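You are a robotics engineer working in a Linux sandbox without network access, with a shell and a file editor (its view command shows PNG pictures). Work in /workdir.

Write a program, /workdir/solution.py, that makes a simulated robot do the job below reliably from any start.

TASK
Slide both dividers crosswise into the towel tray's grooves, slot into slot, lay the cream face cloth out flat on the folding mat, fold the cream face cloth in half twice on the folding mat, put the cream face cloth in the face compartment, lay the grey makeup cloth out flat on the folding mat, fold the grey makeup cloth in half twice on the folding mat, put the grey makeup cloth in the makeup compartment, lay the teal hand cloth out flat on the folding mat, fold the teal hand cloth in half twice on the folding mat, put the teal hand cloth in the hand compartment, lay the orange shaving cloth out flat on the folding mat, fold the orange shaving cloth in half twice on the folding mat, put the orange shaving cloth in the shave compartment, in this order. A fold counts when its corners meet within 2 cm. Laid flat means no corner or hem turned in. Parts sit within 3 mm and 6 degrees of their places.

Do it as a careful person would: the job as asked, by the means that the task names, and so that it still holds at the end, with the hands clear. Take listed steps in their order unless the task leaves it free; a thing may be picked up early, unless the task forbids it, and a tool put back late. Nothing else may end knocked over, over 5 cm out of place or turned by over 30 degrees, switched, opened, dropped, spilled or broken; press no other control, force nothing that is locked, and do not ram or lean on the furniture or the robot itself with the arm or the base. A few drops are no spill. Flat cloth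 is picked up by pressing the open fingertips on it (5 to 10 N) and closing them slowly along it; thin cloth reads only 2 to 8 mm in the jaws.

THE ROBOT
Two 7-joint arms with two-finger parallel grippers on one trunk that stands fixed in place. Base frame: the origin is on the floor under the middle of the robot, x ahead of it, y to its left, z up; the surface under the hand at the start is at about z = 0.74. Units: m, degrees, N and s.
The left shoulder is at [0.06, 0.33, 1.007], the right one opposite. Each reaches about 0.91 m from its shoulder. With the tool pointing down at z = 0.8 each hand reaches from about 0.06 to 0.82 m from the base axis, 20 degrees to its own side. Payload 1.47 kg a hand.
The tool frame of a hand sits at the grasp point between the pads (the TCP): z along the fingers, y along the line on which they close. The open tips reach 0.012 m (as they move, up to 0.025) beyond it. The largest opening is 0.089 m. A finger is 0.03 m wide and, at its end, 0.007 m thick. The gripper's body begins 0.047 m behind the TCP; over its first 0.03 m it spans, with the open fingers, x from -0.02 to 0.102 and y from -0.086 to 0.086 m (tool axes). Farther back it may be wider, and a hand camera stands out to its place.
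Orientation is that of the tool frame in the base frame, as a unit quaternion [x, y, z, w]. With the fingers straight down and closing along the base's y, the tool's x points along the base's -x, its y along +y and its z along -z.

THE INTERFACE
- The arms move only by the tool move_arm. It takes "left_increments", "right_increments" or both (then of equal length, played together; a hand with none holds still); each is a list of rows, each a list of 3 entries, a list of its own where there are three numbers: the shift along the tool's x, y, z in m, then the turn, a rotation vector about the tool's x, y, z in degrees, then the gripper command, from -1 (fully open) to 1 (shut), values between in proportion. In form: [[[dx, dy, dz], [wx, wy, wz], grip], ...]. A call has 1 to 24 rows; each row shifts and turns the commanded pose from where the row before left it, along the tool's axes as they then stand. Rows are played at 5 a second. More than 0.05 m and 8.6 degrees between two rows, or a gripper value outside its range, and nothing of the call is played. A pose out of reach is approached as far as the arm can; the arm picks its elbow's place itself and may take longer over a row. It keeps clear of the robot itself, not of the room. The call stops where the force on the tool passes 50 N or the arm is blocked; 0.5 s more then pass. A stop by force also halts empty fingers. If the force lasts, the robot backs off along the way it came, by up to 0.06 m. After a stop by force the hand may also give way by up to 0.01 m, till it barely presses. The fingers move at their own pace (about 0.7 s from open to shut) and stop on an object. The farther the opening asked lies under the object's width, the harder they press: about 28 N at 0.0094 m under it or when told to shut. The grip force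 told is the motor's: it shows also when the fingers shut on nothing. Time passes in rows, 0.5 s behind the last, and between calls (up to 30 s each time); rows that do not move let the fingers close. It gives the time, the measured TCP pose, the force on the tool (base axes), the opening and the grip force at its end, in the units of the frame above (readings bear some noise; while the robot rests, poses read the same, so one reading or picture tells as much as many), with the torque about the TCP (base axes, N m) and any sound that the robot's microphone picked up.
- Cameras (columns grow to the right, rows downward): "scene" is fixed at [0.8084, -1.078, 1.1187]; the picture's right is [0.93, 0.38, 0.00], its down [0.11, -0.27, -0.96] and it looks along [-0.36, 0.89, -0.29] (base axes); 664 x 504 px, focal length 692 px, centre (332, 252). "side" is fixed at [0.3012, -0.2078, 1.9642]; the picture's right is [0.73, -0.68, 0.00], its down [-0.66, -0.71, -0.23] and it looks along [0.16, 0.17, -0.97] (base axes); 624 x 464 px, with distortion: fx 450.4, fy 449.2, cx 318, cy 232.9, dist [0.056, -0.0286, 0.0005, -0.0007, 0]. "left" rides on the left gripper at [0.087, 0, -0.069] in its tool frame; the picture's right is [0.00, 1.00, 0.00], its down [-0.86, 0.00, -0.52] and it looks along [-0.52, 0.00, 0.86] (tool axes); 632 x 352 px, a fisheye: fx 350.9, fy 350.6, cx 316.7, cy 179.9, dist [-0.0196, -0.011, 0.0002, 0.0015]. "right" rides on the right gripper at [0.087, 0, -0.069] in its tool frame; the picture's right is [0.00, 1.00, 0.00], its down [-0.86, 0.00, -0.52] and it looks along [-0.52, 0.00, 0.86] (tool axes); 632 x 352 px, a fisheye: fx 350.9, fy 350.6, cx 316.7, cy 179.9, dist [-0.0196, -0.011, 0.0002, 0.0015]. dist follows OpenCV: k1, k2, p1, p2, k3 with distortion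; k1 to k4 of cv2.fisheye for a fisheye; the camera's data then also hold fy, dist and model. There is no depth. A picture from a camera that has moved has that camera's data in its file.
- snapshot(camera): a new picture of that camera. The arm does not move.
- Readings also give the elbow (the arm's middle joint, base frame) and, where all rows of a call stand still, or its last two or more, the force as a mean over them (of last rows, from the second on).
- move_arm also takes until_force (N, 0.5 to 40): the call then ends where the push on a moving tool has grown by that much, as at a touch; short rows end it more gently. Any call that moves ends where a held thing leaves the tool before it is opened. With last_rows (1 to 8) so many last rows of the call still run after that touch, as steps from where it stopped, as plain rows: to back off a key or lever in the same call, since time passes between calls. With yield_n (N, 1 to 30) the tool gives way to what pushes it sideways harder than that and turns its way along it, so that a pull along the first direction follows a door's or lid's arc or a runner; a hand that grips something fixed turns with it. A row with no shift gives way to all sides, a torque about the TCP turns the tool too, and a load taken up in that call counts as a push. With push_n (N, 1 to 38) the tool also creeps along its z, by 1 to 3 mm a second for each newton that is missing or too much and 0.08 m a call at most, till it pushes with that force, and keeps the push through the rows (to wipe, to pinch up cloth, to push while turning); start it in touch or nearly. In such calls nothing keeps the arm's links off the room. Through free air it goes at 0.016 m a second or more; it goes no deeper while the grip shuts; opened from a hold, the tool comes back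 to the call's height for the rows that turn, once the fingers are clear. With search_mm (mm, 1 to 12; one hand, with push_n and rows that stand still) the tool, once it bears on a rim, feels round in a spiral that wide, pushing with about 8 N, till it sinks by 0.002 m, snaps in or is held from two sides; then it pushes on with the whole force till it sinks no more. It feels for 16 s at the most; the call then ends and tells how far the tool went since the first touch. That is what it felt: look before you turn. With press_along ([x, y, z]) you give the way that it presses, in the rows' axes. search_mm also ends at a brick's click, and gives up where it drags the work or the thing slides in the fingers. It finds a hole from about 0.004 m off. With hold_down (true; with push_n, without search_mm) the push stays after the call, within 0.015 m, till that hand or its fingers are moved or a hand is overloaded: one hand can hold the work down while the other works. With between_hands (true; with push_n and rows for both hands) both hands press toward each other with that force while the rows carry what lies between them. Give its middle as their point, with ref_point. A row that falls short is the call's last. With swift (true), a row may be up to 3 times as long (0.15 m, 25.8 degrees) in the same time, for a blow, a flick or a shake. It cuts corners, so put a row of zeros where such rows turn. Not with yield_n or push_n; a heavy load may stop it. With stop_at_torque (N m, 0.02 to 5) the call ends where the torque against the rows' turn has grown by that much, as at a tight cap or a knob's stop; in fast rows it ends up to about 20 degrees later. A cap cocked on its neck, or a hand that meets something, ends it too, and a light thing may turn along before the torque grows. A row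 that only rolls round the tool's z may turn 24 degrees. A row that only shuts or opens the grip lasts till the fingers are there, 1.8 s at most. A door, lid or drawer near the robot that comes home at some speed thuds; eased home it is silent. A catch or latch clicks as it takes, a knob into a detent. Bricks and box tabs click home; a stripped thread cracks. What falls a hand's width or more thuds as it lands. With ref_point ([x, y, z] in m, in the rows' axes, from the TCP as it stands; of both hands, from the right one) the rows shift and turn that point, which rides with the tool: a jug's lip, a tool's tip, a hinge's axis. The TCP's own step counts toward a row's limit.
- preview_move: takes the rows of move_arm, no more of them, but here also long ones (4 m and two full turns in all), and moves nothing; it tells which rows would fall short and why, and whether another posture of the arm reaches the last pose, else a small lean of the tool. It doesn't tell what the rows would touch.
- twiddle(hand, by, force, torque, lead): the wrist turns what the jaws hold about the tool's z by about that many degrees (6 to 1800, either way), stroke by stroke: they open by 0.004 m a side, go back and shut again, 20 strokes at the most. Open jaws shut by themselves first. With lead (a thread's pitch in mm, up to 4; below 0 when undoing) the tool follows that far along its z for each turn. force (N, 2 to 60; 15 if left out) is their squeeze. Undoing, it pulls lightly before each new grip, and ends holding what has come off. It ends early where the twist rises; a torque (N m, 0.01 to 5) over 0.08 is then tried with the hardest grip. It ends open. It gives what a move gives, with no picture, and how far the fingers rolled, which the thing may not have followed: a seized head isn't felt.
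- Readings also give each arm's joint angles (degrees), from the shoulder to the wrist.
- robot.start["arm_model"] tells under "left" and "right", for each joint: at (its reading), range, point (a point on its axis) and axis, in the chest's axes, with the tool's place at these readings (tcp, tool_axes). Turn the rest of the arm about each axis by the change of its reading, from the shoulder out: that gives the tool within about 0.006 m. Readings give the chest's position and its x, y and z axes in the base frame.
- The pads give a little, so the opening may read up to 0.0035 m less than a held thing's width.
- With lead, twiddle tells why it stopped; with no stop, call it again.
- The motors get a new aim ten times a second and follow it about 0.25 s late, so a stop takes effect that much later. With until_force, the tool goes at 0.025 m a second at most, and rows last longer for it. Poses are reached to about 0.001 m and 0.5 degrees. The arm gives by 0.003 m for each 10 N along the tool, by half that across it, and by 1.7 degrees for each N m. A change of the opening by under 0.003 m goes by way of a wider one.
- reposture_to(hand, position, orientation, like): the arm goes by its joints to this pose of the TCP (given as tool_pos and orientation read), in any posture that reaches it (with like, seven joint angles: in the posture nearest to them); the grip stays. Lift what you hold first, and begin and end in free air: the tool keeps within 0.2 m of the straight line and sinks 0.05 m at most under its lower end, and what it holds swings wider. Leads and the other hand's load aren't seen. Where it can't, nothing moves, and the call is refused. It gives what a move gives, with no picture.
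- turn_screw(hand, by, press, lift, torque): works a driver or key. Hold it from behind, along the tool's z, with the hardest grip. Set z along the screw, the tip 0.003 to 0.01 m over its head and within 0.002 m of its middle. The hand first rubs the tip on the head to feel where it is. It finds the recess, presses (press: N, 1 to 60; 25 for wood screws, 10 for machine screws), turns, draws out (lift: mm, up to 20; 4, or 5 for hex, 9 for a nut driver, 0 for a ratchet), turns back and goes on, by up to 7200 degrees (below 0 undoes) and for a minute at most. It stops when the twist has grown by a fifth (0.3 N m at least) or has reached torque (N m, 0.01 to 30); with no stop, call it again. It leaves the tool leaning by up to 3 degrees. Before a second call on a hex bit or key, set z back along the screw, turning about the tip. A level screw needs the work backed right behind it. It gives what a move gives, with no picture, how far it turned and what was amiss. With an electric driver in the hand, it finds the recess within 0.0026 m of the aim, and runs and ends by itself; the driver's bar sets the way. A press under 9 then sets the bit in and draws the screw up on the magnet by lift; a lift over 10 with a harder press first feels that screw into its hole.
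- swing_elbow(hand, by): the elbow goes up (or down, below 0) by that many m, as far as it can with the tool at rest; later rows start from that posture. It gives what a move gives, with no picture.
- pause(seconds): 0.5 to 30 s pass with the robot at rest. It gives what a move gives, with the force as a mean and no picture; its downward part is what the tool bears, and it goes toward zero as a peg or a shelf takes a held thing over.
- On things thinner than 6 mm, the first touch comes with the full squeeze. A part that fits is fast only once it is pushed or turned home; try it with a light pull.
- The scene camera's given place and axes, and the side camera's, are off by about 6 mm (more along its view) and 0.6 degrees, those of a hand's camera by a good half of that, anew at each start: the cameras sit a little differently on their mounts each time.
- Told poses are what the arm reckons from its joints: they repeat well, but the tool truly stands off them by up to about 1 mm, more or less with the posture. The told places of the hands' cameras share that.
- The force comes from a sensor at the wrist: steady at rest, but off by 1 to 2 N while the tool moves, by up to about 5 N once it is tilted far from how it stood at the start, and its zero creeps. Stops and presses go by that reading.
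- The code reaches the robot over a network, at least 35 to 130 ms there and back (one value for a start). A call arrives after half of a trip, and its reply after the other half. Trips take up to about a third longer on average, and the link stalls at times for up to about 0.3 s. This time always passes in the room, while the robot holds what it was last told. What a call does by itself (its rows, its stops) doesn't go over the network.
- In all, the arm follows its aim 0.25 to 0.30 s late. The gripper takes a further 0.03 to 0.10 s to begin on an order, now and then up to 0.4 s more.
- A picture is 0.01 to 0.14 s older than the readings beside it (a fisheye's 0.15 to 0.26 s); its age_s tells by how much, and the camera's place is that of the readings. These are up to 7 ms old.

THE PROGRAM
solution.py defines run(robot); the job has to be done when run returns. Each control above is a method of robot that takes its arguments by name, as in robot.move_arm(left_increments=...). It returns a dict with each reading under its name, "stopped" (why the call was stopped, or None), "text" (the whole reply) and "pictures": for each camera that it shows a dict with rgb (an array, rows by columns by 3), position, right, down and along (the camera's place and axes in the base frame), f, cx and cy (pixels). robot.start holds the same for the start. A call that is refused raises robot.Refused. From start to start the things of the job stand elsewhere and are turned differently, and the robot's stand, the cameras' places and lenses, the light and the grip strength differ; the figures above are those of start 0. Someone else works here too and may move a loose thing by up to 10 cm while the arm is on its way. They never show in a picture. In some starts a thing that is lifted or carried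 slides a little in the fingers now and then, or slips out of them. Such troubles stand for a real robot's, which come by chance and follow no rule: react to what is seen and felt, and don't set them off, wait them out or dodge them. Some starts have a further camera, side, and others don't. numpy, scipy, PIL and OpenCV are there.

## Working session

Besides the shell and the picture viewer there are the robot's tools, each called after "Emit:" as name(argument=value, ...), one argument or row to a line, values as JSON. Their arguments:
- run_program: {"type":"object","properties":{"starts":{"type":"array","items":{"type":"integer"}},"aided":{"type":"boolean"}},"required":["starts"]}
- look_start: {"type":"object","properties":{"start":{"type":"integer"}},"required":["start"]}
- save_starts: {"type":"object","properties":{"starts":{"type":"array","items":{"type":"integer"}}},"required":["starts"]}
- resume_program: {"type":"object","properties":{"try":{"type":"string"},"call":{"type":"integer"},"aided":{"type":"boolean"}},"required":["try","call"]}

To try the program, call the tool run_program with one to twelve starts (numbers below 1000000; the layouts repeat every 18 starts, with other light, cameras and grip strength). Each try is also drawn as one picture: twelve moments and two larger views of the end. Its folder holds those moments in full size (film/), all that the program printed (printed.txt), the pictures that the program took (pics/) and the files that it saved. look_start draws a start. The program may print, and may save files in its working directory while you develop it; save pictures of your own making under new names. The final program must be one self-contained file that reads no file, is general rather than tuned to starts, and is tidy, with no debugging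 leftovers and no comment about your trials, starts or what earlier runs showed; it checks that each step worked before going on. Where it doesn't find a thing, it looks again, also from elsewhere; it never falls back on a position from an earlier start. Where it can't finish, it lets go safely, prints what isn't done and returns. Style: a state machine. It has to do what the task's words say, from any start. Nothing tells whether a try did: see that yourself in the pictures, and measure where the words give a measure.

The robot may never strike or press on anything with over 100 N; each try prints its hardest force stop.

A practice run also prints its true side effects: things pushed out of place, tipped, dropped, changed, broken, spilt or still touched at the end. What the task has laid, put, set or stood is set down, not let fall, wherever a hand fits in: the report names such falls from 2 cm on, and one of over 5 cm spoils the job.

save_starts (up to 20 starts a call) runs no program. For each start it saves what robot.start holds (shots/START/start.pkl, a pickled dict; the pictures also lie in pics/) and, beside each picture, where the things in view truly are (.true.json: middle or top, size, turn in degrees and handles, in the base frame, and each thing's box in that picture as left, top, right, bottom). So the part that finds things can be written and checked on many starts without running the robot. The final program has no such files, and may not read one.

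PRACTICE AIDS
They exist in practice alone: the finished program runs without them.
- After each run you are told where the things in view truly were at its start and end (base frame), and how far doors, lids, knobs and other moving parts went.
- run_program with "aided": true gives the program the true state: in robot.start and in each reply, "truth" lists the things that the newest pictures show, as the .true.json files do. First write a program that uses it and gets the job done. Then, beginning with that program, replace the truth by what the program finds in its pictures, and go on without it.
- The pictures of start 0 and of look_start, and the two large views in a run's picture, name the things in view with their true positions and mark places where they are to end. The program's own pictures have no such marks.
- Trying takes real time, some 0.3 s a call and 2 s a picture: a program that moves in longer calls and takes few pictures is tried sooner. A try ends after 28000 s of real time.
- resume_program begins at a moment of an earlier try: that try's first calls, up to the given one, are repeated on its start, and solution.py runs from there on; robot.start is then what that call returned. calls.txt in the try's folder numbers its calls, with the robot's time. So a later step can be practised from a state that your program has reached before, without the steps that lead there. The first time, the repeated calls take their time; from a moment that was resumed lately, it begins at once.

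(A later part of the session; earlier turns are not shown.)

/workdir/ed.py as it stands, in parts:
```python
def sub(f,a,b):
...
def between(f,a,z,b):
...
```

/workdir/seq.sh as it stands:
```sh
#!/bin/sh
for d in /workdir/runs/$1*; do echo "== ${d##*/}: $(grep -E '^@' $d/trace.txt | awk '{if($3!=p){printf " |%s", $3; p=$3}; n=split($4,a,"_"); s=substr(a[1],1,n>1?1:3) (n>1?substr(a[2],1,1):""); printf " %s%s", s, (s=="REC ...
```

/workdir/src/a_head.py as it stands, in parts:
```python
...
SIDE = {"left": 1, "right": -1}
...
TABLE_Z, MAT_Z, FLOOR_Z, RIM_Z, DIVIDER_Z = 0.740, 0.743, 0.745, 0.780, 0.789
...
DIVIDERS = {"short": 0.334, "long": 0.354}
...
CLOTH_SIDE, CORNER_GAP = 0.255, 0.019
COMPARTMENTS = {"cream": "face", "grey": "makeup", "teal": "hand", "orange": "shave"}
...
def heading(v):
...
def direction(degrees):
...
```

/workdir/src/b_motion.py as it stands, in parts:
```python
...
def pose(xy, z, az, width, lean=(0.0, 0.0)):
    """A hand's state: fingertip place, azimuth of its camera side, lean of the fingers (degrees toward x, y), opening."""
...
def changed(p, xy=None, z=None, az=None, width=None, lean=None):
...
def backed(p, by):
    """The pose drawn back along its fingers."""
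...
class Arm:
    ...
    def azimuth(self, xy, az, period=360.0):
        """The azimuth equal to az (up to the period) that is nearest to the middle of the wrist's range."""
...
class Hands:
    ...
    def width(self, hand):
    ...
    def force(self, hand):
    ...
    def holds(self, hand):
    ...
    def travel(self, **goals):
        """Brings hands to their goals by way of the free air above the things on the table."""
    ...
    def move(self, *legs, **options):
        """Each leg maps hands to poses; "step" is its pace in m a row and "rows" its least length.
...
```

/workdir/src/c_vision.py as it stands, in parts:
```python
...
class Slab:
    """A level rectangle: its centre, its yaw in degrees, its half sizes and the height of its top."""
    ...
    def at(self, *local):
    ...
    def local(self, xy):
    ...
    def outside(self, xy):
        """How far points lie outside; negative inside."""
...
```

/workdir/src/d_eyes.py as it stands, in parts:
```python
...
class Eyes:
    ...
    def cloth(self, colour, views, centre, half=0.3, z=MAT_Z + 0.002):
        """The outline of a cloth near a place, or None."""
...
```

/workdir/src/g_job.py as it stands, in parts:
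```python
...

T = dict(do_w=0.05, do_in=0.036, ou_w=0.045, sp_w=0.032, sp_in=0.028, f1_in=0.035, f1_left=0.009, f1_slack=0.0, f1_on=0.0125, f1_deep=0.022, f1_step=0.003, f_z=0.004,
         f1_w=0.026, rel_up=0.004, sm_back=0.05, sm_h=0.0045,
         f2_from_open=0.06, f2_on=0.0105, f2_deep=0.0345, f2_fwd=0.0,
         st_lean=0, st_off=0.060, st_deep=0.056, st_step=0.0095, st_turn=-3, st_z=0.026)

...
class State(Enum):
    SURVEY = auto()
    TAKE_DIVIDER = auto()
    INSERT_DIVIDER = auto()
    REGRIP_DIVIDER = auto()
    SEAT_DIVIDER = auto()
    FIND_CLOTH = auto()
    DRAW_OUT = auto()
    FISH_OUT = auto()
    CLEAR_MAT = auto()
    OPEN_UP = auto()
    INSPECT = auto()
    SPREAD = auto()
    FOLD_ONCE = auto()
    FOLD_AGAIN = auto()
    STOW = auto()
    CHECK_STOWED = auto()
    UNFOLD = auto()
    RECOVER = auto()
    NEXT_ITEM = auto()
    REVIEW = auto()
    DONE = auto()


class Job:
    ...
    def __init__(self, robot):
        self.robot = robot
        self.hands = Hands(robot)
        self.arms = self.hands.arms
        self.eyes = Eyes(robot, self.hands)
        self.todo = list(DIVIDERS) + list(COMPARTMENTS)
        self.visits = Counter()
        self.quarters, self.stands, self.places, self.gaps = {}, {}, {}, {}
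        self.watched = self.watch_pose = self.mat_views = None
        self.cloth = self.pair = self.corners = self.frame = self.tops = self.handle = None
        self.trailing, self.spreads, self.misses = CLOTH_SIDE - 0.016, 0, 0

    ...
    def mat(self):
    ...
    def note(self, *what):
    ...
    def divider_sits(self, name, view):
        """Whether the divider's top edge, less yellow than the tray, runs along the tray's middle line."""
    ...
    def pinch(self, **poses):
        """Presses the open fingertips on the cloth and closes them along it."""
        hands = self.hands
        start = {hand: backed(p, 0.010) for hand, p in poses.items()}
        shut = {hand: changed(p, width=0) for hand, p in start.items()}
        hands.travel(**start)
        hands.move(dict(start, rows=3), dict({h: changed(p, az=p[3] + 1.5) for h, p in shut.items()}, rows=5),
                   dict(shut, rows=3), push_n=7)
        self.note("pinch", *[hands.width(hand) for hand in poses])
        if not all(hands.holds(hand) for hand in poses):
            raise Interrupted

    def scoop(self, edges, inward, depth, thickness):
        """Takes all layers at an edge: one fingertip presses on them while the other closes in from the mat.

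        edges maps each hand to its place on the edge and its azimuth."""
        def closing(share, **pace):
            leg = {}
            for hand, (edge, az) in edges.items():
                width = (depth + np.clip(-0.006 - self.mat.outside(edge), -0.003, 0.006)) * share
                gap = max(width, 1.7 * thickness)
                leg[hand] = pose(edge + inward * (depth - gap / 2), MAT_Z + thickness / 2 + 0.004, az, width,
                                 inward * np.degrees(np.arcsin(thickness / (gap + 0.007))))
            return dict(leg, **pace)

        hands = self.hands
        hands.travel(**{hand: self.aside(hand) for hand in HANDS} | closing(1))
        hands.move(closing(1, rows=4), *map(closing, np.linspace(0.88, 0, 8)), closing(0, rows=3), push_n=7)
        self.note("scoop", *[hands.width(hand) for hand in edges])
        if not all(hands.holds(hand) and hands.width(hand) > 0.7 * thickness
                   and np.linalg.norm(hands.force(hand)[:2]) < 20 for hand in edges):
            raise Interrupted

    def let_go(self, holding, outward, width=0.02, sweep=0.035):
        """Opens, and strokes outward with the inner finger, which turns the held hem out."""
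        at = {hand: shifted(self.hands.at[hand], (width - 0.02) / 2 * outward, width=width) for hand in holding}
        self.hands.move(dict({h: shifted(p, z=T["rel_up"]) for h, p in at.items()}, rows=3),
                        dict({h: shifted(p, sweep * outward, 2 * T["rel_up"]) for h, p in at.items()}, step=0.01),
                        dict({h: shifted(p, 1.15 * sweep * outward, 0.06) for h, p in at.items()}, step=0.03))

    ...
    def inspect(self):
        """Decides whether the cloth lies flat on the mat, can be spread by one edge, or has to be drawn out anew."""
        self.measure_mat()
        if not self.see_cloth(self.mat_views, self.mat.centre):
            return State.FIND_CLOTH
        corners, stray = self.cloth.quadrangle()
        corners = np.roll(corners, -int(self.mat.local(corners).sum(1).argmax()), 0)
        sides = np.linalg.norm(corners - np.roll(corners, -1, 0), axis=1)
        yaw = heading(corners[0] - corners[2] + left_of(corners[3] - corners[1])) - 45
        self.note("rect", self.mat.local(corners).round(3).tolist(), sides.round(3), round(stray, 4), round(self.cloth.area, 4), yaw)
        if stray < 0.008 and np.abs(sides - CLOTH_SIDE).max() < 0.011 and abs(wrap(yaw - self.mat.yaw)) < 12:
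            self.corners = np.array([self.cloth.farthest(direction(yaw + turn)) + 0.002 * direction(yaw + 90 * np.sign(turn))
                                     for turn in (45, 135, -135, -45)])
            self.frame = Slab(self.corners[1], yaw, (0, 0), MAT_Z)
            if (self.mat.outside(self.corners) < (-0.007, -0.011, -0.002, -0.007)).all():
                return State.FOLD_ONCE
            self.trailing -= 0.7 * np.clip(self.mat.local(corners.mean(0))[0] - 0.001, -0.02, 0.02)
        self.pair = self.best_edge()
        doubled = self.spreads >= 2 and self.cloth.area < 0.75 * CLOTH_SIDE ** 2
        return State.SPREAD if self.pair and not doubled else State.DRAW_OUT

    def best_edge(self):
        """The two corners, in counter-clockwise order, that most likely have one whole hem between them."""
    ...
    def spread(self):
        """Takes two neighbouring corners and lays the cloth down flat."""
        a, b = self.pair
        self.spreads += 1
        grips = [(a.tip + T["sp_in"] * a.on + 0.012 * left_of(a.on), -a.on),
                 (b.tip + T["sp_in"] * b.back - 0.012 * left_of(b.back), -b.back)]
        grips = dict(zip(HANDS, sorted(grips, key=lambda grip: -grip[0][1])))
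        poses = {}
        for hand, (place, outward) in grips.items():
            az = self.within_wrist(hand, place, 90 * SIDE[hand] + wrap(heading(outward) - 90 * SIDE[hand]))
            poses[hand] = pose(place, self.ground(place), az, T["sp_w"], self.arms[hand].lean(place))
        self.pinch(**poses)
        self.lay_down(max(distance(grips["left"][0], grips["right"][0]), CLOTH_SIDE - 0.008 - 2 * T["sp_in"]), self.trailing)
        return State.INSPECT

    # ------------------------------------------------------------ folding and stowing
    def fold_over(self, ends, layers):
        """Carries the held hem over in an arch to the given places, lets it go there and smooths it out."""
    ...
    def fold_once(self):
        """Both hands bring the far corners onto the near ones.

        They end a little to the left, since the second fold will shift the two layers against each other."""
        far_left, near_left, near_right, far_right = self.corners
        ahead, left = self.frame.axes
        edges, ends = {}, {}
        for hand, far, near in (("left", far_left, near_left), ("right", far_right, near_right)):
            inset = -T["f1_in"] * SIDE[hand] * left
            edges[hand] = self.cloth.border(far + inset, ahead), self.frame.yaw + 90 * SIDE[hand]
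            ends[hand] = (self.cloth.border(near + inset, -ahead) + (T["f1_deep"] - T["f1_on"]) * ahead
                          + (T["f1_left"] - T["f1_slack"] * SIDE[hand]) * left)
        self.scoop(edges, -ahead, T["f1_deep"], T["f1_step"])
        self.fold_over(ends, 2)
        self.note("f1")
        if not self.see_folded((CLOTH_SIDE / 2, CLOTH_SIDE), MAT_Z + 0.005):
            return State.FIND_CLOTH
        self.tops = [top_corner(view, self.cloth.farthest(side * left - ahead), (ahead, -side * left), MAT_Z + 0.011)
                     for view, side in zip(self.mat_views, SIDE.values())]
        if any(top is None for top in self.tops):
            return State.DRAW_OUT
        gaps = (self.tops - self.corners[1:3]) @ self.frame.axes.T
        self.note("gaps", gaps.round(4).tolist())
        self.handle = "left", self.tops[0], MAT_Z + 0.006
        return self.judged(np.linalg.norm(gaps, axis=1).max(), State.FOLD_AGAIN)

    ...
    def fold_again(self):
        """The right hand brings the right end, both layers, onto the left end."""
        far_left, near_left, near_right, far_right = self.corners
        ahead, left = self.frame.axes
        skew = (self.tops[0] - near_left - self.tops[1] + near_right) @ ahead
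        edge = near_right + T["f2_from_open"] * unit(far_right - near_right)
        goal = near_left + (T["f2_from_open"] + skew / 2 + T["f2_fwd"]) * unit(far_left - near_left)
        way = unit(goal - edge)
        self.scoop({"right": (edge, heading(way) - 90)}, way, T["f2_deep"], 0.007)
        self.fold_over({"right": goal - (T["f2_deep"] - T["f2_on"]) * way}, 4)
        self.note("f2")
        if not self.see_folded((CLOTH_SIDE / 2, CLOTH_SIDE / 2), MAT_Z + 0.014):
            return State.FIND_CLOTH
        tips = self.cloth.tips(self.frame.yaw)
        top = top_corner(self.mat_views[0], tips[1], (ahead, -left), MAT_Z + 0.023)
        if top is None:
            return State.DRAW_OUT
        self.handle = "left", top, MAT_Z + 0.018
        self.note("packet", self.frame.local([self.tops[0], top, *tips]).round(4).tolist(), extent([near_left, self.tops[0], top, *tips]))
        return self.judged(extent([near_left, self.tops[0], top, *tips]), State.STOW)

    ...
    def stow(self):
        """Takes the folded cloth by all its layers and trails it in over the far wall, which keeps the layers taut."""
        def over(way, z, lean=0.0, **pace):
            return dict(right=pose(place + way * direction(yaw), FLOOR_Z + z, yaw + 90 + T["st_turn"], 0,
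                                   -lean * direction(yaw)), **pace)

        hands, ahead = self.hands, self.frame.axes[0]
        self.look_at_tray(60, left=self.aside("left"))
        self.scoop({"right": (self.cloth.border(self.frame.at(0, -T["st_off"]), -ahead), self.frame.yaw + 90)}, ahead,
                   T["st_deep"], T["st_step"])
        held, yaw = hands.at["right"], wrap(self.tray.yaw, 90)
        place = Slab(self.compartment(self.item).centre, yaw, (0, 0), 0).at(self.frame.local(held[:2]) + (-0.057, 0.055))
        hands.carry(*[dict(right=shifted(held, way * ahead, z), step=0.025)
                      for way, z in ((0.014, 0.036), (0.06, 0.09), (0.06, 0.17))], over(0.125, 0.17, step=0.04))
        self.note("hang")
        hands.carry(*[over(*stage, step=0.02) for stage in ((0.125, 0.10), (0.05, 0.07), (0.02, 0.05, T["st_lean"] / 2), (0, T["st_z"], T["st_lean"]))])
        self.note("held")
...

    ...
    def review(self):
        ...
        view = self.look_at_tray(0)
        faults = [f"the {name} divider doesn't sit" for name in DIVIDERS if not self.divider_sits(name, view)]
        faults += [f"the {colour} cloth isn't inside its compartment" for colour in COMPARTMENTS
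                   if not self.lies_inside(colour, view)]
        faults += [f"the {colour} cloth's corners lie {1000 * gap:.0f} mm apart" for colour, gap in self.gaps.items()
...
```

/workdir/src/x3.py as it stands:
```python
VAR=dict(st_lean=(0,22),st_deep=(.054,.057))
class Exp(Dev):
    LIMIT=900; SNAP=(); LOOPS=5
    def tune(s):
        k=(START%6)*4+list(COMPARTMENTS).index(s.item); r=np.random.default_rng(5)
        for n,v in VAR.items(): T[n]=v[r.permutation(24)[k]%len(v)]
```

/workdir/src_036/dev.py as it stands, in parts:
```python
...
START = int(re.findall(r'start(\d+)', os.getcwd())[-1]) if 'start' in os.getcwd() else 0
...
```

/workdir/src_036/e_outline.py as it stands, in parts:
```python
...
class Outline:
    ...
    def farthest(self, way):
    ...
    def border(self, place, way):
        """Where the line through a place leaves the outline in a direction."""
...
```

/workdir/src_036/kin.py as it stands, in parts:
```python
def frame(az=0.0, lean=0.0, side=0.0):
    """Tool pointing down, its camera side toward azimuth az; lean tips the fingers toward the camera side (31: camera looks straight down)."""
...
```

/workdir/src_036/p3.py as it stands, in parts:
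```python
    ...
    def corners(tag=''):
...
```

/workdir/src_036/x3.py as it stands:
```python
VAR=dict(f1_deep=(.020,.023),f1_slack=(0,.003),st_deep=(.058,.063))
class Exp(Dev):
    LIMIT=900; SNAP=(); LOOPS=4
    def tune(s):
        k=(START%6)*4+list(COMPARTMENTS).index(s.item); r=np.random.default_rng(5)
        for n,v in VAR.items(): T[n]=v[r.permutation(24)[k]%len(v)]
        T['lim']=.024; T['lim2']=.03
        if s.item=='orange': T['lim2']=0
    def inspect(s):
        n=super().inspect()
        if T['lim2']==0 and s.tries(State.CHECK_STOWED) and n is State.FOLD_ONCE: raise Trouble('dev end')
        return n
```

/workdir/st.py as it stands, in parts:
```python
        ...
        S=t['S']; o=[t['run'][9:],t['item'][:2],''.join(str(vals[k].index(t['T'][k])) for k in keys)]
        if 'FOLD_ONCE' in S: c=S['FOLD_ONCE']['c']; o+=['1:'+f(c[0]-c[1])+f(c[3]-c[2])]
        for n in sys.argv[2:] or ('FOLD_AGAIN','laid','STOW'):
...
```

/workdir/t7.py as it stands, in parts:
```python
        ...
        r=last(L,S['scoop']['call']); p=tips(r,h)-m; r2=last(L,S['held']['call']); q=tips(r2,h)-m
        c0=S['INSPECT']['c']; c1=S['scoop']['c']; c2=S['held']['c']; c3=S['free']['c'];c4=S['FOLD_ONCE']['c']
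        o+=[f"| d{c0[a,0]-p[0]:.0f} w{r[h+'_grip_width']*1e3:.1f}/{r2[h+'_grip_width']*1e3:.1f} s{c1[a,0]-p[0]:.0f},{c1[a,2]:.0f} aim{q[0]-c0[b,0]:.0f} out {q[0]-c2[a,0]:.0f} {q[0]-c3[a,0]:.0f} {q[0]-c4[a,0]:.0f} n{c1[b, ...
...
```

```bash
cd /workdir
cat > e1.py <<'E'
from ed import *
sub('g_job.py','f1_on=0.0125','f1_on=0.0135'); sub('g_job.py','f2_on=0.0105','f2_on=0.0115'); sub('g_job.py','f2_fwd=0.0,','f2_fwd=-0.0055,')
sub('g_job.py','st_lean=0, st_off=0.060, st_deep=0.056','st_lean=22, st_off=0.060, st_deep=0.057')
sub('g_job.py','''    FOLD_ONCE = auto()
    FOLD_AGAIN = auto()
''','''    SLIDE = auto()
    FOLD_ONCE = auto()
    CHECK_HALF = auto()
    FOLD_AGAIN = auto()
    CHECK_QUARTER = auto()
''')
sub('g_job.py','''        faults = [f"the {name} divider doesn't sit" for name in DIVIDERS if not self.divider_sits(name, view)]
        faults += [f"the {colour} cloth isn't inside its compartment" for colour in COMPARTMENTS
                   if not''','''        faults = [f"the {colour} cloth isn't inside its compartment" for colour in COMPARTMENTS
                  if not''')
sub('g_job.py','''        """Presses the open fingertips on the cloth and closes them along it."""
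        hands = self.hands
        start = {hand: backed(p, 0.010) for hand, p in poses.items()}
''','''        """Presses the open fingertips on the cloth and closes them along it; after a miss they begin farther apart."""
        hands = self.hands
        start = {hand: backed(changed(p, width=p[6] + 0.008 * min(self.misses, 2)), 0.010) for hand, p in poses.items()}
''')
sub('g_job.py','''        if not all(hands.holds(hand) for hand in poses):
            raise Interrupted
''','''        self.misses = 0 if all(map(hands.holds, poses)) else self.misses + 1
        if self.misses:
            raise Interrupted
''')
sub('g_job.py','def scoop(self, edges, inward, depth, thickness):','def scoop(self, edges, inward, depth, thickness, least):')
sub('g_job.py','''        edges maps each hand to its place on the edge and its azimuth."""''','''        edges maps each hand to its place on the edge and its azimuth. Jaws that hold less than the least width
        have missed a layer and let go again. Returns whether the cloth is held."""''')
between('g_job.py','        if not all(hands.holds(hand) and hands.width(hand) > 0.7','    def let_go(','''        held = all(hands.width(hand) > least and np.linalg.norm(hands.force(hand)[:2]) < 20 for hand in edges)
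        if not held:
            self.let_go(edges, -inward, depth + 0.01, 0.0)
        return held

''')
between('g_job.py','        if stray < 0.008 and np.abs(sides','        self.pair = self.best_edge()','''        self.corners = np.array([self.cloth.farthest(direction(yaw + turn)) + 0.002 * direction(yaw + 90 * np.sign(turn))
                                 for turn in (45, 135, -135, -45)])
        self.frame = Slab(self.corners[1], yaw, (0, 0), MAT_Z)
        placed = (self.mat.outside(self.corners) < (-0.009, -0.011, -0.004, -0.009)).all()
        if placed and stray < 0.0105 and np.abs(sides - CLOTH_SIDE).max() < 0.012:
            return State.FOLD_ONCE
        if not placed and self.cloth.area > 0.975 * CLOTH_SIDE ** 2 and self.slides < 2:
            return State.SLIDE
''')
sub('g_job.py','self.trailing, self.spreads, self.misses = CLOTH_SIDE - 0.016, 0, 0','self.spreads = self.slides = self.misses = 0')
sub('g_job.py','        self.spreads += 1\n','        self.spreads, self.slides = self.spreads + 1, 0\n')
sub('g_job.py',''', self.trailing)
        return State.INSPECT
''',''', 0.238)
        return State.INSPECT

    def slide(self):
        """Moves the flat cloth to the middle of the mat under the spread fingertips of both hands."""
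        lying = self.mat.placed(*self.corners.mean(0), self.frame.yaw)
        leading = np.copysign(0.055, lying.local(self.mat.centre)[0])
        first, last = ({hand: pose(frame.at(leading, 0.095 * side), MAT_Z + 0.008, frame.yaw + 90 * side, 0.08)
                        for hand, side in SIDE.items()} for frame in (lying, self.mat))
        self.slides += 1
        self.hands.travel(**first)
        self.hands.move(dict(first, rows=4), dict(last, rows=4, step=0.006), last, push_n=3)
        return State.INSPECT
''')
sub('g_job.py','''        self.scoop(edges, -ahead, T["f1_deep"], T["f1_step"])
        self.fold_over(ends, 2)
        self.note("f1")
''','''        if not self.scoop(edges, -ahead, T["f1_deep"], T["f1_step"], 0.002):
            return State.INSPECT
        self.fold_over(ends, 2)
        self.note("f1")
        return State.CHECK_HALF

    def check_half(self):
        """Measures how far the upper corners lie from the lower ones."""
        ahead, left = self.frame.axes
''')
sub('g_job.py','''        ahead, left = self.frame.axes
        skew = (self.tops[0] - near_left - self.tops[1] + near_right) @ ahead
''','''        skew = (self.tops[0] - near_left - self.tops[1] + near_right) @ self.frame.axes[0]
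''')
sub('g_job.py','''        self.scoop({"right": (edge, heading(way) - 90)}, way, T["f2_deep"], 0.007)
        self.fold_over({"right": goal - (T["f2_deep"] - T["f2_on"]) * way}, 4)
        self.note("f2")
''','''        if not self.scoop({"right": (edge, heading(way) - 90)}, way, T["f2_deep"], 0.007, 0.005):
            return State.CHECK_HALF
        self.fold_over({"right": goal - (T["f2_deep"] - T["f2_on"]) * way}, 4)
        self.note("f2")
        return State.CHECK_QUARTER

    def check_quarter(self):
        """Measures how far apart the four corners lie; the two covered ones are known from before."""
        near_left, (ahead, left) = self.corners[1], self.frame.axes
''')
between('g_job.py','        self.scoop({"right": (self.cloth.border(self.frame.at(0','        held, yaw = hands.at','''        edge = self.cloth.border(self.frame.at(0, -T["st_off"]), -ahead)
        depth = T["st_deep"] + np.clip(-self.frame.local(edge)[0], 0.001, 0.009)
        if not self.scoop({"right": (edge, self.frame.yaw + 90)}, ahead, depth, T["st_step"], 0.0122):
            return State.CHECK_QUARTER
''')
open('/workdir/src/x3.py','w').write('''VAR=dict(st_lean=(18,28),st_deep=(.056,.060))
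class Exp(Dev):
    LIMIT=1000; SNAP=(); LOOPS=5
    def tune(s):
        k=(START%6)*4+list(COMPARTMENTS).index(s.item); r=np.random.default_rng(5)
        for n,v in VAR.items(): T[n]=v[r.permutation(24)[k]%len(v)]
''')
E
python e1.py && sed -i "s/S\['FOLD_ONCE'\]/S['CHECK_HALF']/g; s/'FOLD_ONCE' in S/'CHECK_HALF' in S/" st.py t7.py && ./b.sh x3
```

```text
built ok 1653 lines
```

Emit:
run_program(
  starts=[3142,3143,3144,3145,3146,3147],
  aided=true,
)

```text
start 3142: the program ran to its end; ended at 711 s after 339 calls; force stops 0; side effects: none; picture: runs/039_start3142/film.png
truly, at the start (base frame, m): short tray divider middle [0.695, -0.47, 0.766], turned -90.0 degrees; long tray divider middle [0.735, -0.47, 0.766], turned -90.0 degrees; cream face cloth middle [0.39, 0.271, 0.76], its own corners [[0.324, 0.208, 0.745], [0.406, 0.234, 0.743], [0.486, 0.24, 0.744], [0.332, 0.389, 0.75]], 36% lying open; folding mat top [0.415, -0.05, 0.743], turned -90.0 degrees; face compartment top [0.389, -0.355, 0.745], turned -90.0 degrees; grey makeup cloth middle [0.688, 0.335, 0.759], its own corners [[0.761, 0.271, 0.743], [0.722, 0.358, 0.742], [0.709, 0.426, 0.747], [0.578, 0.26, 0.748]], 36% lying open; makeup compartment top [0.389, -0.526, 0.745], turned -90.0 degrees; teal hand cloth middle [0.686, 0.085, 0.759], its own corners [[0.694, 0.181, 0.758], [0.75, 0.092, 0.743], [0.549, 0.059, 0.747], [0.768, 0.001, 0.746]], 39% lying open; hand compartment top [0.57, -0.355, 0.745], turned -90.0 degrees; orange shaving cloth middle [0.649, -0.137, 0.759], its own corners [[0.595, -0.063, 0.743], [0.577, -0.164, 0.744], [0.587, -0.221, 0.743], [0.771, -0.101, 0.748]], 38% lying open; shave compartment top [0.57, -0.526, 0.745], turned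 -90.0 degrees; bamboo towel tray middle [0.48, -0.44, 0.76], turned -90.0 degrees
truly, at the end (base frame, m): short tray divider middle [0.484, -0.445, 0.767], turned -90.0 degrees; long tray divider middle [0.484, -0.445, 0.767], turned 0.0 degrees; cream face cloth middle [0.388, -0.367, 0.757], its own corners [[0.334, -0.307, 0.765], [0.335, -0.295, 0.76], [0.336, -0.297, 0.753], [0.332, -0.306, 0.748]], 27% lying open; folding mat top [0.415, -0.05, 0.743], turned -90.0 degrees; face compartment top [0.392, -0.36, 0.745], turned -90.0 degrees; grey makeup cloth middle [0.434, -0.052, 0.749], its own corners [[0.537, 0.08, 0.76], [0.58, -0.162, 0.749], [0.339, -0.193, 0.747], [0.29, 0.058, 0.756]], 95% lying open; makeup compartment top [0.394, -0.531, 0.745], turned -90.0 degrees; teal hand cloth middle [0.392, 0.095, 0.756], its own corners [[0.303, 0.032, 0.746], [0.518, 0.003, 0.746], [0.389, 0.026, 0.75], [0.272, 0.176, 0.743]], 44% lying open; hand compartment top [0.573, -0.359, 0.745], turned -90.0 degrees; orange shaving cloth middle [0.648, -0.137, 0.758], its own corners [[0.587, -0.081, 0.743], [0.577, -0.164, 0.743], [0.587, -0.221, 0.743], [0.771, -0.101, 0.748]], 39% lying open; shave compartment top [0.575, -0.53, 0.745], turned -90.0 degrees; bamboo towel tray middle [0.483, -0.445, 0.76], turned -90.0 degrees
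Not done: grey, teal, orange - dev loops
wall 1369 began 00:35:09

start 3143: the program ran to its end; ended at 892 s after 437 calls; force stops 0; side effects: none; picture: runs/039_start3143/film.png
truly, at the start (base frame, m): short tray divider middle [0.645, -0.27, 0.766], turned -90.0 degrees; long tray divider middle [0.685, -0.27, 0.766], turned -90.0 degrees; cream face cloth middle [0.336, 0.432, 0.759], its own corners [[0.27, 0.365, 0.743], [0.356, 0.397, 0.742], [0.433, 0.41, 0.745], [0.274, 0.548, 0.75]], 36% lying open; folding mat top [0.365, 0.15, 0.743], turned -90.0 degrees; face compartment top [0.34, -0.155, 0.745], turned -90.0 degrees; grey makeup cloth middle [0.648, 0.498, 0.76], its own corners [[0.701, 0.423, 0.743], [0.687, 0.515, 0.743], [0.69, 0.585, 0.748], [0.531, 0.451, 0.749]], 37% lying open; makeup compartment top [0.34, -0.325, 0.745], turned -90.0 degrees; teal hand cloth middle [0.633, 0.289, 0.762], its own corners [[0.635, 0.364, 0.746], [0.694, 0.279, 0.743], [0.502, 0.245, 0.749], [0.71, 0.31, 0.77]], 25% lying open; hand compartment top [0.521, -0.155, 0.745], turned -90.0 degrees; orange shaving cloth middle [0.596, 0.04, 0.759], its own corners [[0.535, 0.119, 0.743], [0.551, 0.024, 0.743], [0.55, -0.051, 0.745], [0.722, 0.082, 0.749]], 39% lying open; shave compartment top [0.521, -0.325, 0.745], turned -90.0 degrees; bamboo towel tray middle [0.43, -0.24, 0.76], turned -90.0 degrees
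truly, at the end (base frame, m): short tray divider middle [0.436, -0.248, 0.767], turned -90.0 degrees; long tray divider middle [0.435, -0.248, 0.767], turned 0.0 degrees; cream face cloth middle [0.336, -0.168, 0.757], its own corners [[0.275, -0.105, 0.759], [0.276, -0.114, 0.766], [0.271, -0.116, 0.748], [0.273, -0.099, 0.753]], 27% lying open; folding mat top [0.365, 0.15, 0.743], turned -90.0 degrees; face compartment top [0.344, -0.163, 0.745], turned -90.0 degrees; grey makeup cloth middle [0.34, -0.339, 0.757], its own corners [[0.287, -0.28, 0.766], [0.284, -0.282, 0.748], [0.284, -0.27, 0.751], [0.284, -0.268, 0.756]], 27% lying open; makeup compartment top [0.345, -0.334, 0.745], turned -90.0 degrees; teal hand cloth middle [0.521, -0.16, 0.757], its own corners [[0.47, -0.099, 0.748], [0.454, -0.111, 0.766], [0.459, -0.094, 0.759], [0.46, -0.092, 0.753]], 27% lying open; hand compartment top [0.525, -0.162, 0.745], turned -90.0 degrees; orange shaving cloth middle [0.522, -0.337, 0.758], its own corners [[0.466, -0.268, 0.752], [0.466, -0.267, 0.758], [0.466, -0.28, 0.765], [0.462, -0.28, 0.748]], 26% lying open; shave compartment top [0.526, -0.333, 0.745], turned -90.0 degrees; bamboo towel tray middle [0.435, -0.248, 0.76], turned -90.0 degrees
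Done: the dividers sit and the four cloths are stowed.
wall 1601 began 00:35:11

start 3144: the program ran to its end; ended at 856 s after 407 calls; force stops 0; side effects: none; picture: runs/039_start3144/film.png
truly, at the start (base frame, m): short tray divider middle [0.695, -0.37, 0.766], turned -90.0 degrees; long tray divider middle [0.735, -0.37, 0.766], turned -90.0 degrees; cream face cloth middle [0.394, 0.348, 0.759], its own corners [[0.314, 0.286, 0.743], [0.412, 0.312, 0.742], [0.49, 0.313, 0.746], [0.343, 0.471, 0.748]], 38% lying open; folding mat top [0.415, 0.05, 0.743], turned -90.0 degrees; face compartment top [0.389, -0.255, 0.745], turned -90.0 degrees; grey makeup cloth middle [0.703, 0.374, 0.759], its own corners [[0.756, 0.299, 0.743], [0.755, 0.401, 0.744], [0.748, 0.463, 0.743], [0.589, 0.323, 0.747]], 37% lying open; makeup compartment top [0.389, -0.426, 0.745], turned -90.0 degrees; teal hand cloth middle [0.672, 0.163, 0.758], its own corners [[0.676, 0.252, 0.749], [0.727, 0.16, 0.743], [0.54, 0.115, 0.746], [0.752, 0.082, 0.745]], 37% lying open; hand compartment top [0.57, -0.255, 0.745], turned -90.0 degrees; orange shaving cloth middle [0.646, -0.061, 0.759], its own corners [[0.585, 0.019, 0.743], [0.601, -0.076, 0.743], [0.6, -0.151, 0.745], [0.772, -0.018, 0.749]], 39% lying open; shave compartment top [0.57, -0.426, 0.745], turned -90.0 degrees; bamboo towel tray middle [0.48, -0.34, 0.76], turned -90.0 degrees
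truly, at the end (base frame, m): short tray divider middle [0.485, -0.349, 0.767], turned -90.0 degrees; long tray divider middle [0.485, -0.348, 0.767], turned 0.0 degrees; cream face cloth middle [0.39, -0.27, 0.757], its own corners [[0.337, -0.211, 0.765], [0.336, -0.203, 0.76], [0.332, -0.201, 0.751], [0.325, -0.215, 0.748]], 27% lying open; folding mat top [0.415, 0.05, 0.743], turned -90.0 degrees; face compartment top [0.394, -0.263, 0.745], turned -90.0 degrees; grey makeup cloth middle [0.383, -0.441, 0.757], its own corners [[0.33, -0.381, 0.765], [0.329, -0.373, 0.761], [0.329, -0.366, 0.752], [0.322, -0.38, 0.748]], 27% lying open; makeup compartment top [0.394, -0.434, 0.745], turned -90.0 degrees; teal hand cloth middle [0.567, -0.272, 0.757], its own corners [[0.511, -0.216, 0.766], [0.509, -0.205, 0.759], [0.51, -0.201, 0.753], [0.503, -0.215, 0.748]], 28% lying open; hand compartment top [0.575, -0.263, 0.745], turned -90.0 degrees; orange shaving cloth middle [0.57, -0.441, 0.757], its own corners [[0.509, -0.384, 0.748], [0.517, -0.371, 0.753], [0.512, -0.372, 0.758], [0.514, -0.382, 0.767]], 26% lying open; shave compartment top [0.575, -0.434, 0.745], turned -90.0 degrees; bamboo towel tray middle [0.485, -0.349, 0.76], turned -90.0 degrees
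Done: the dividers sit and the four cloths are stowed.
wall 1593 began 00:35:06

start 3145: the program ran to its end; ended at 984 s after 471 calls; force stops 0; side effects: none; picture: runs/039_start3145/film.png
truly, at the start (base frame, m): short tray divider middle [0.695, -0.37, 0.766], turned -90.0 degrees; long tray divider middle [0.735, -0.37, 0.766], turned -90.0 degrees; cream face cloth middle [0.366, 0.338, 0.759], its own corners [[0.294, 0.284, 0.743], [0.393, 0.267, 0.744], [0.458, 0.285, 0.743], [0.33, 0.457, 0.748]], 37% lying open; folding mat top [0.415, 0.05, 0.743], turned -90.0 degrees; face compartment top [0.389, -0.255, 0.745], turned -90.0 degrees; grey makeup cloth middle [0.714, 0.391, 0.76], its own corners [[0.777, 0.313, 0.743], [0.752, 0.406, 0.742], [0.741, 0.488, 0.745], [0.603, 0.328, 0.748]], 36% lying open; makeup compartment top [0.389, -0.426, 0.745], turned -90.0 degrees; teal hand cloth middle [0.672, 0.163, 0.758], its own corners [[0.676, 0.252, 0.749], [0.727, 0.16, 0.743], [0.54, 0.115, 0.746], [0.752, 0.082, 0.745]], 37% lying open; hand compartment top [0.57, -0.255, 0.745], turned -90.0 degrees; orange shaving cloth middle [0.646, -0.061, 0.759], its own corners [[0.585, 0.019, 0.743], [0.601, -0.076, 0.743], [0.6, -0.151, 0.745], [0.772, -0.018, 0.749]], 39% lying open; shave compartment top [0.57, -0.426, 0.745], turned -90.0 degrees; bamboo towel tray middle [0.48, -0.34, 0.76], turned -90.0 degrees
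truly, at the end (base frame, m): short tray divider middle [0.488, -0.346, 0.767], turned -89.0 degrees; long tray divider middle [0.488, -0.346, 0.767], turned 1.0 degrees; cream face cloth middle [0.396, -0.272, 0.758], its own corners [[0.339, -0.213, 0.763], [0.339, -0.2, 0.757], [0.346, -0.206, 0.752], [0.339, -0.214, 0.748]], 26% lying open; folding mat top [0.415, 0.05, 0.743], turned -90.0 degrees; face compartment top [0.396, -0.262, 0.745], turned -89.0 degrees; grey makeup cloth middle [0.401, -0.441, 0.757], its own corners [[0.344, -0.383, 0.766], [0.343, -0.372, 0.759], [0.345, -0.375, 0.75], [0.337, -0.387, 0.748]], 26% lying open; makeup compartment top [0.398, -0.433, 0.745], turned -89.0 degrees; teal hand cloth middle [0.579, -0.266, 0.758], its own corners [[0.526, -0.199, 0.753], [0.518, -0.198, 0.758], [0.524, -0.206, 0.765], [0.519, -0.209, 0.748]], 27% lying open; hand compartment top [0.577, -0.26, 0.745], turned -89.0 degrees; orange shaving cloth middle [0.57, -0.436, 0.757], its own corners [[0.505, -0.385, 0.748], [0.508, -0.372, 0.754], [0.506, -0.372, 0.759], [0.509, -0.385, 0.765]], 27% lying open; shave compartment top [0.579, -0.431, 0.745], turned -89.0 degrees; bamboo towel tray middle [0.488, -0.346, 0.76], turned -89.0 degrees
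Done: the dividers sit and the four cloths are stowed.
wall 1817 began 00:35:07

start 3146: the program ran to its end; ended at 820 s after 389 calls; force stops 0; side effects: none; picture: runs/039_start3146/film.png
truly, at the start (base frame, m): short tray divider middle [0.695, -0.37, 0.766], turned -90.0 degrees; long tray divider middle [0.735, -0.37, 0.766], turned -90.0 degrees; cream face cloth middle [0.376, 0.374, 0.759], its own corners [[0.306, 0.32, 0.743], [0.402, 0.301, 0.744], [0.463, 0.316, 0.743], [0.341, 0.495, 0.748]], 37% lying open; folding mat top [0.415, 0.05, 0.743], turned -90.0 degrees; face compartment top [0.389, -0.255, 0.745], turned -90.0 degrees; grey makeup cloth middle [0.673, 0.418, 0.761], its own corners [[0.732, 0.34, 0.743], [0.712, 0.437, 0.742], [0.719, 0.505, 0.746], [0.553, 0.372, 0.747]], 36% lying open; makeup compartment top [0.389, -0.426, 0.745], turned -90.0 degrees; teal hand cloth middle [0.68, 0.174, 0.757], its own corners [[0.665, 0.262, 0.746], [0.734, 0.185, 0.743], [0.549, 0.108, 0.749], [0.779, 0.102, 0.746]], 39% lying open; hand compartment top [0.57, -0.255, 0.745], turned -90.0 degrees; orange shaving cloth middle [0.646, -0.061, 0.759], its own corners [[0.585, 0.019, 0.743], [0.601, -0.076, 0.743], [0.6, -0.151, 0.745], [0.772, -0.018, 0.749]], 39% lying open; shave compartment top [0.57, -0.426, 0.745], turned -90.0 degrees; bamboo towel tray middle [0.48, -0.34, 0.76], turned -90.0 degrees
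truly, at the end (base frame, m): short tray divider middle [0.484, -0.348, 0.767], turned -90.0 degrees; long tray divider middle [0.483, -0.348, 0.767], turned 0.0 degrees; cream face cloth middle [0.386, -0.27, 0.757], its own corners [[0.323, -0.214, 0.748], [0.327, -0.202, 0.754], [0.327, -0.205, 0.76], [0.326, -0.217, 0.768]], 26% lying open; folding mat top [0.415, 0.05, 0.743], turned -90.0 degrees; face compartment top [0.393, -0.263, 0.745], turned -90.0 degrees; grey makeup cloth middle [0.392, -0.438, 0.757], its own corners [[0.339, -0.379, 0.765], [0.342, -0.366, 0.762], [0.337, -0.366, 0.752], [0.331, -0.379, 0.748]], 27% lying open; makeup compartment top [0.392, -0.434, 0.745], turned -90.0 degrees; teal hand cloth middle [0.57, -0.274, 0.757], its own corners [[0.513, -0.215, 0.764], [0.51, -0.205, 0.758], [0.516, -0.202, 0.749], [0.515, -0.218, 0.748]], 27% lying open; hand compartment top [0.574, -0.263, 0.745], turned -90.0 degrees; orange shaving cloth middle [0.57, -0.444, 0.757], its own corners [[0.514, -0.383, 0.748], [0.515, -0.386, 0.766], [0.516, -0.373, 0.759], [0.518, -0.372, 0.751]], 27% lying open; shave compartment top [0.573, -0.434, 0.745], turned -90.0 degrees; bamboo towel tray middle [0.483, -0.349, 0.76], turned -90.0 degrees
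Done: the dividers sit and the four cloths are stowed.
wall 1550 began 00:35:11

start 3147: the program ran to its end; ended at 758 s after 350 calls; force stops 0; side effects: none; picture: runs/039_start3147/film.png
truly, at the start (base frame, m): short tray divider middle [0.745, -0.32, 0.766], turned -90.0 degrees; long tray divider middle [0.785, -0.32, 0.766], turned -90.0 degrees; cream face cloth middle [0.45, 0.422, 0.761], its own corners [[0.38, 0.353, 0.743], [0.474, 0.386, 0.743], [0.547, 0.408, 0.745], [0.382, 0.534, 0.746]], 35% lying open; folding mat top [0.465, 0.1, 0.743], turned -90.0 degrees; face compartment top [0.439, -0.205, 0.745], turned -90.0 degrees; grey makeup cloth middle [0.732, 0.439, 0.758], its own corners [[0.759, 0.317, 0.744], [0.778, 0.452, 0.743], [0.775, 0.53, 0.746], [0.61, 0.399, 0.749]], 41% lying open; makeup compartment top [0.439, -0.376, 0.745], turned -90.0 degrees; teal hand cloth middle [0.722, 0.213, 0.758], its own corners [[0.726, 0.302, 0.749], [0.777, 0.21, 0.743], [0.59, 0.165, 0.746], [0.802, 0.132, 0.745]], 37% lying open; hand compartment top [0.62, -0.205, 0.745], turned -90.0 degrees; orange shaving cloth middle [0.696, -0.011, 0.759], its own corners [[0.635, 0.069, 0.743], [0.651, -0.026, 0.743], [0.65, -0.101, 0.745], [0.822, 0.032, 0.749]], 39% lying open; shave compartment top [0.62, -0.376, 0.745], turned -90.0 degrees; bamboo towel tray middle [0.53, -0.29, 0.76], turned -90.0 degrees
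truly, at the end (base frame, m): short tray divider middle [0.538, -0.296, 0.767], turned -90.0 degrees; long tray divider middle [0.537, -0.296, 0.767], turned 0.0 degrees; cream face cloth middle [0.453, -0.219, 0.757], its own corners [[0.4, -0.158, 0.763], [0.401, -0.146, 0.758], [0.41, -0.145, 0.753], [0.403, -0.151, 0.748]], 27% lying open; folding mat top [0.465, 0.1, 0.743], turned -90.0 degrees; face compartment top [0.446, -0.211, 0.745], turned -90.0 degrees; grey makeup cloth middle [0.45, -0.388, 0.758], its own corners [[0.392, -0.324, 0.753], [0.389, -0.318, 0.758], [0.399, -0.327, 0.77], [0.394, -0.329, 0.748]], 26% lying open; makeup compartment top [0.447, -0.382, 0.745], turned -90.0 degrees; teal hand cloth middle [0.626, -0.215, 0.757], its own corners [[0.57, -0.159, 0.766], [0.571, -0.144, 0.759], [0.571, -0.147, 0.753], [0.566, -0.156, 0.748]], 27% lying open; hand compartment top [0.627, -0.21, 0.745], turned -90.0 degrees; orange shaving cloth middle [0.625, -0.388, 0.757], its own corners [[0.566, -0.323, 0.752], [0.563, -0.334, 0.748], [0.564, -0.334, 0.766], [0.563, -0.324, 0.761]], 25% lying open; shave compartment top [0.628, -0.381, 0.745], turned -90.0 degrees; bamboo towel tray middle [0.537, -0.296, 0.76], turned -90.0 degrees
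Done: the dividers sit and the four cloths are stowed.
wall 1472 began 00:35:09
```

```bash
cd /workdir; ./seq.sh 039 | sed 's/ NI//g; s/FO CH FA CQ STO CS/OK/g; s/CM FC DO OU INS/~/g'; python st.py 039 f2 STOW; python t21.py 039 | sed 's/ F .* end/ end/'
```

```text
== 039_start3142:  |short SUR TD ID SD |long TD ID SD |cream ~ SPR INS OK |grey ~ SPR REC@155 INS SPR REC@161 INS DO OU INS DO OU INS SPR INS FO CH UNF OU INS SPR INS FO CH FA CQ UNF OU INS SPR INS SPR INS DO OU INS SPR INS SPR INS DO OU INS SPR
== 039_start3143:  |short SUR TD ID SD |long TD ID RD@58 TD ID SD |cream ~ SPR INS SPR INS DO OU INS SPR INS OK |grey ~ SPR INS SLI INS SLI INS SPR INS OK |teal ~ DO REC@302 INS DO OU INS SPR INS SPR INS OK |orange ~ SPR INS OK |REVIEW ->
REFUSED reposture_to it found no way there; nothing moved
== 039_start3144:  |short SUR SUR TD ID SD |long TD ID SD |cream CM ~ SPR INS SLI INS OK |grey ~ SPR INS OK |teal ~ SPR INS SLI INS SLI INS FO CH FA CQ UNF OU INS DO OU INS SPR INS OK |orange ~ SPR INS OK |REVIEW ->
== 039_start3145:  |short SUR TD ID SD |long TD ID RD@58 TD ID RD@76 TD ID SD |cream CM ~ SPR INS OK |grey ~ SPR INS OK |teal ~ SPR INS OK |orange ~ SPR INS SLI INS FO CH FA CQ UNF OU INS SPR INS SPR INS FO CH UNF OU INS SPR INS SPR INS DO OU INS SPR INS OK |REVIEW ->
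== 039_start3146:  |short SUR TD ID SD |long TD ID SD |cream ~ SPR INS OK FC DO FO OU INS DO OU INS SPR INS SPR INS OK |grey ~ SPR INS SLI INS OK |teal ~ SPR INS OK |orange ~ SPR INS SPR INS OK |REVIEW ->
== 039_start3147:  |short SUR TD ID SD |long TD ID SD |cream CM ~ SPR INS OK |grey ~ SPR INS OK |teal ~ SPR INS OK |orange ~ SPR INS SLI INS FO CH FA CQ UNF OU INS SPR INS OK |REVIEW ->
{'st_lean': [18, 28], 'st_deep': [0.056, 0.06]}
3142 cr 11 1:(-1,7,6)(-8,9,6) f:(-1,7)(-8,4)(-4,-4)=11/20h41 S:(4,9)(3,11)(2,-1)=12/17h43 
3142 gr 00 1:(1,8,10)(-17,11,8) INSPECT
3142 gr 00 1:(0,10,5)(-9,9,6) f:(1,11)(-11,-1)(-4,-9)=21/24h29 INSPECT
3143 cr 11 1:(3,10,12)(-6,10,11) f:(2,11)(-3,3)(1,-3)=14/21h40 S:(2,17)(4,11)(5,2)=17/20h38 
3143 gr 10 1:(1,11,5)(-12,12,9) f:(1,11)(-7,7)(-1,-2)=13/21h34 S:(0,12)(0,14)(3,2)=14/18h36 
3143 te 00 1:(-5,5,7)(-5,7,7) f:(-5,6)(-10,3)(-9,-7)=14/22h33 S:(-10,7)(-11,5)(-16,-12)=20/27h32 
3143 or 01 1:(0,7,9)(-9,10,11) f:(0,8)(-10,5)(-4,-5)=14/21h35 S:(4,12)(4,13)(4,0)=14/18h37 
3144 cr 00 1:(8,9,4)(-4,9,6) f:(8,9)(1,2)(3,-1)=12/17h41 S:(7,14)(11,12)(12,4)=16/21h40 
3144 gr 11 1:(0,11,6)(-10,12,4) f:(1,11)(-7,1)(1,-2)=13/18h41 S:(7,14)(7,7)(8,-1)=16/20h44 
3144 te 11 1:(8,10,7)(-2,9,9) f:(9,14)(-1,2)(1,-6)=22/26h41 INSPECT
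3144 te 11 1:(2,9,11)(-9,11,7) f:(2,10)(-6,3)(-2,-3)=14/18h39 S:(7,14)(6,10)(8,-1)=16/20h42 
3144 or 10 1:(2,8,10)(-3,9,10) f:(2,8)(-6,4)(-5,-3)=13/23h40 S:(8,13)(3,12)(5,2)=15/20h44 
3145 cr 10 1:(3,7,5)(-5,8,8) f:(3,5)(-7,8)(-5,-2)=11/20h41 S:(7,8)(0,14)(0,1)=14/17h41 
3145 gr 00 1:(7,9,3)(-12,12,8) f:(7,10)(-3,8)(5,0)=12/21h41 S:(8,12)(6,15)(7,4)=16/20h44 
3145 te 10 1:(9,8,9)(-6,8,9) f:(8,8)(-3,7)(0,1)=11/19h36 S:(7,10)(-1,11)(5,3)=12/18h37 
3145 or 11 1:(-11,3,13)(2,5,11) f:(-12,5)(-14,4)(-21,-12)=24/33h35 INSPECT
3145 or 11 1:(-19,5,6)(-4,10,11) INSPECT
3145 or 11 1:(0,7,12)(-8,6,5) f:(1,9)(-12,5)(-6,-4)=15/18h39 S:(3,13)(1,13)(4,0)=13/17h40 
3146 cr 11 1:(-2,8,6)(-8,13,7) f:(-3,9)(-8,-2)(-3,-4)=13/19h41 S:(-72,99)(-77,89)(-77,81)=122/122h61 FIND_CLOTH
3146 cr 11 1:(-1,9,11)(-4,12,11) f:(-1,8)(-7,3)(-6,-4)=13/25h41 S:(4,12)(4,9)(3,-3)=15/21h40 
3146 gr 11 1:(1,10,6)(-7,7,5) f:(1,11)(-3,7)(-1,-3)=14/19h41 S:(6,13)(11,13)(8,0)=17/22h42 
3146 te 00 1:(1,10,9)(-11,12,5) f:(1,11)(-7,3)(-1,-3)=14/19h38 S:(1,16)(-5,13)(-2,3)=16/20h38 
3146 or 00 1:(-2,8,5)(-8,10,5) f:(0,8)(-8,4)(-3,-5)=13/19h33 S:(4,11)(2,10)(1,-3)=14/21h33 
3147 cr 00 1:(8,9,5)(-5,9,6) f:(9,11)(-1,6)(0,-2)=16/20h40 S:(7,6)(-2,5)(-3,-7)=16/19h43 
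3147 gr 01 1:(-1,7,10)(-17,11,12) f:(-1,7)(-10,7)(1,0)=13/24h33 S:(-2,5)(-5,11)(5,2)=13/23h37 
3147 te 01 1:(-1,8,9)(-6,9,7) f:(-2,6)(-8,7)(-7,-5)=12/20h39 S:(5,9)(5,12)(4,-3)=15/19h41 
3147 or 00 1:(4,9,12)(4,7,9) f:(2,10)(0,7)(-8,-3)=16/24h37 INSPECT
3147 or 00 1:(2,6,6)(-6,7,4) f:(3,8)(-5,4)(-3,-4)=13/23h40 S:(3,11)(0,10)(1,0)=11/18h41 
3142 cr 28 d49 w 16.3 15.5 14.4 end (-55) (5,11,6)
3143 cr 28 d60 w 15.6 14.7 13.6 end (-68) (0,7,4)
3143 gr 28 d46 w 14.7 13.6 12.1 end (-51) (-1,7,4)
3143 te 18 d47 w 15.6 14.3 12.3 end (-46) (-5,-1,-7)
3143 or 18 d49 w 16.7 15.6 14.3 end (-57) (4,14,8)
3144 cr 18 d55 w 13.7 12.5 12.1 end (-59) (-1,10,9)
3144 gr 28 d54 w 16.4 15.2 14.8 end (-66) (6,14,7)
3144 te 28 d54 w 16.4 15.6 15.6 end (-67) (5,12,10)
3144 or 28 d46 w 13.7 12.9 12.1 end (-56) (6,9,10)
3145 cr 28 d47 w 16.0 14.4 12.7 end (-52) (4,7,5)
3145 gr 18 d51 w 14.8 13.6 13.2 end (-53) (1,9,2)
3145 te 28 d46 w 14.0 12.7 12.5 end (-50) (-1,2,5)
3145 or 28 d54 w 16.4 15.3 14.8 end (-71) (2,13,10)
3146 cr 28 d51 w 15.7 14.4 14.0 end (13) (-69,-69,-74)
3146 cr 28 d48 w 16.7 15.7 15.1 end (-67) (5,11,9)
3146 gr 28 d53 w 16.4 15.1 14.8 end (-58) (5,14,9)
3146 te 18 d47 w 14.0 13.1 12.8 end (-51) (0,2,-1)
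3146 or 18 d47 w 14.8 13.7 12.8 end (-48) (4,10,4)
3147 cr 18 d53 w 14.0 11.9 11.5 end (-37) (-2,-1,-3)
3147 gr 18 d48 w 15.1 14.0 13.7 end (-52) (-1,5,4)
3147 te 18 d50 w 16.9 15.8 15.5 end (-58) (7,13,11)
3147 or 18 d50 w 15.1 13.7 13.3 end (-60) (0,5,4)
```

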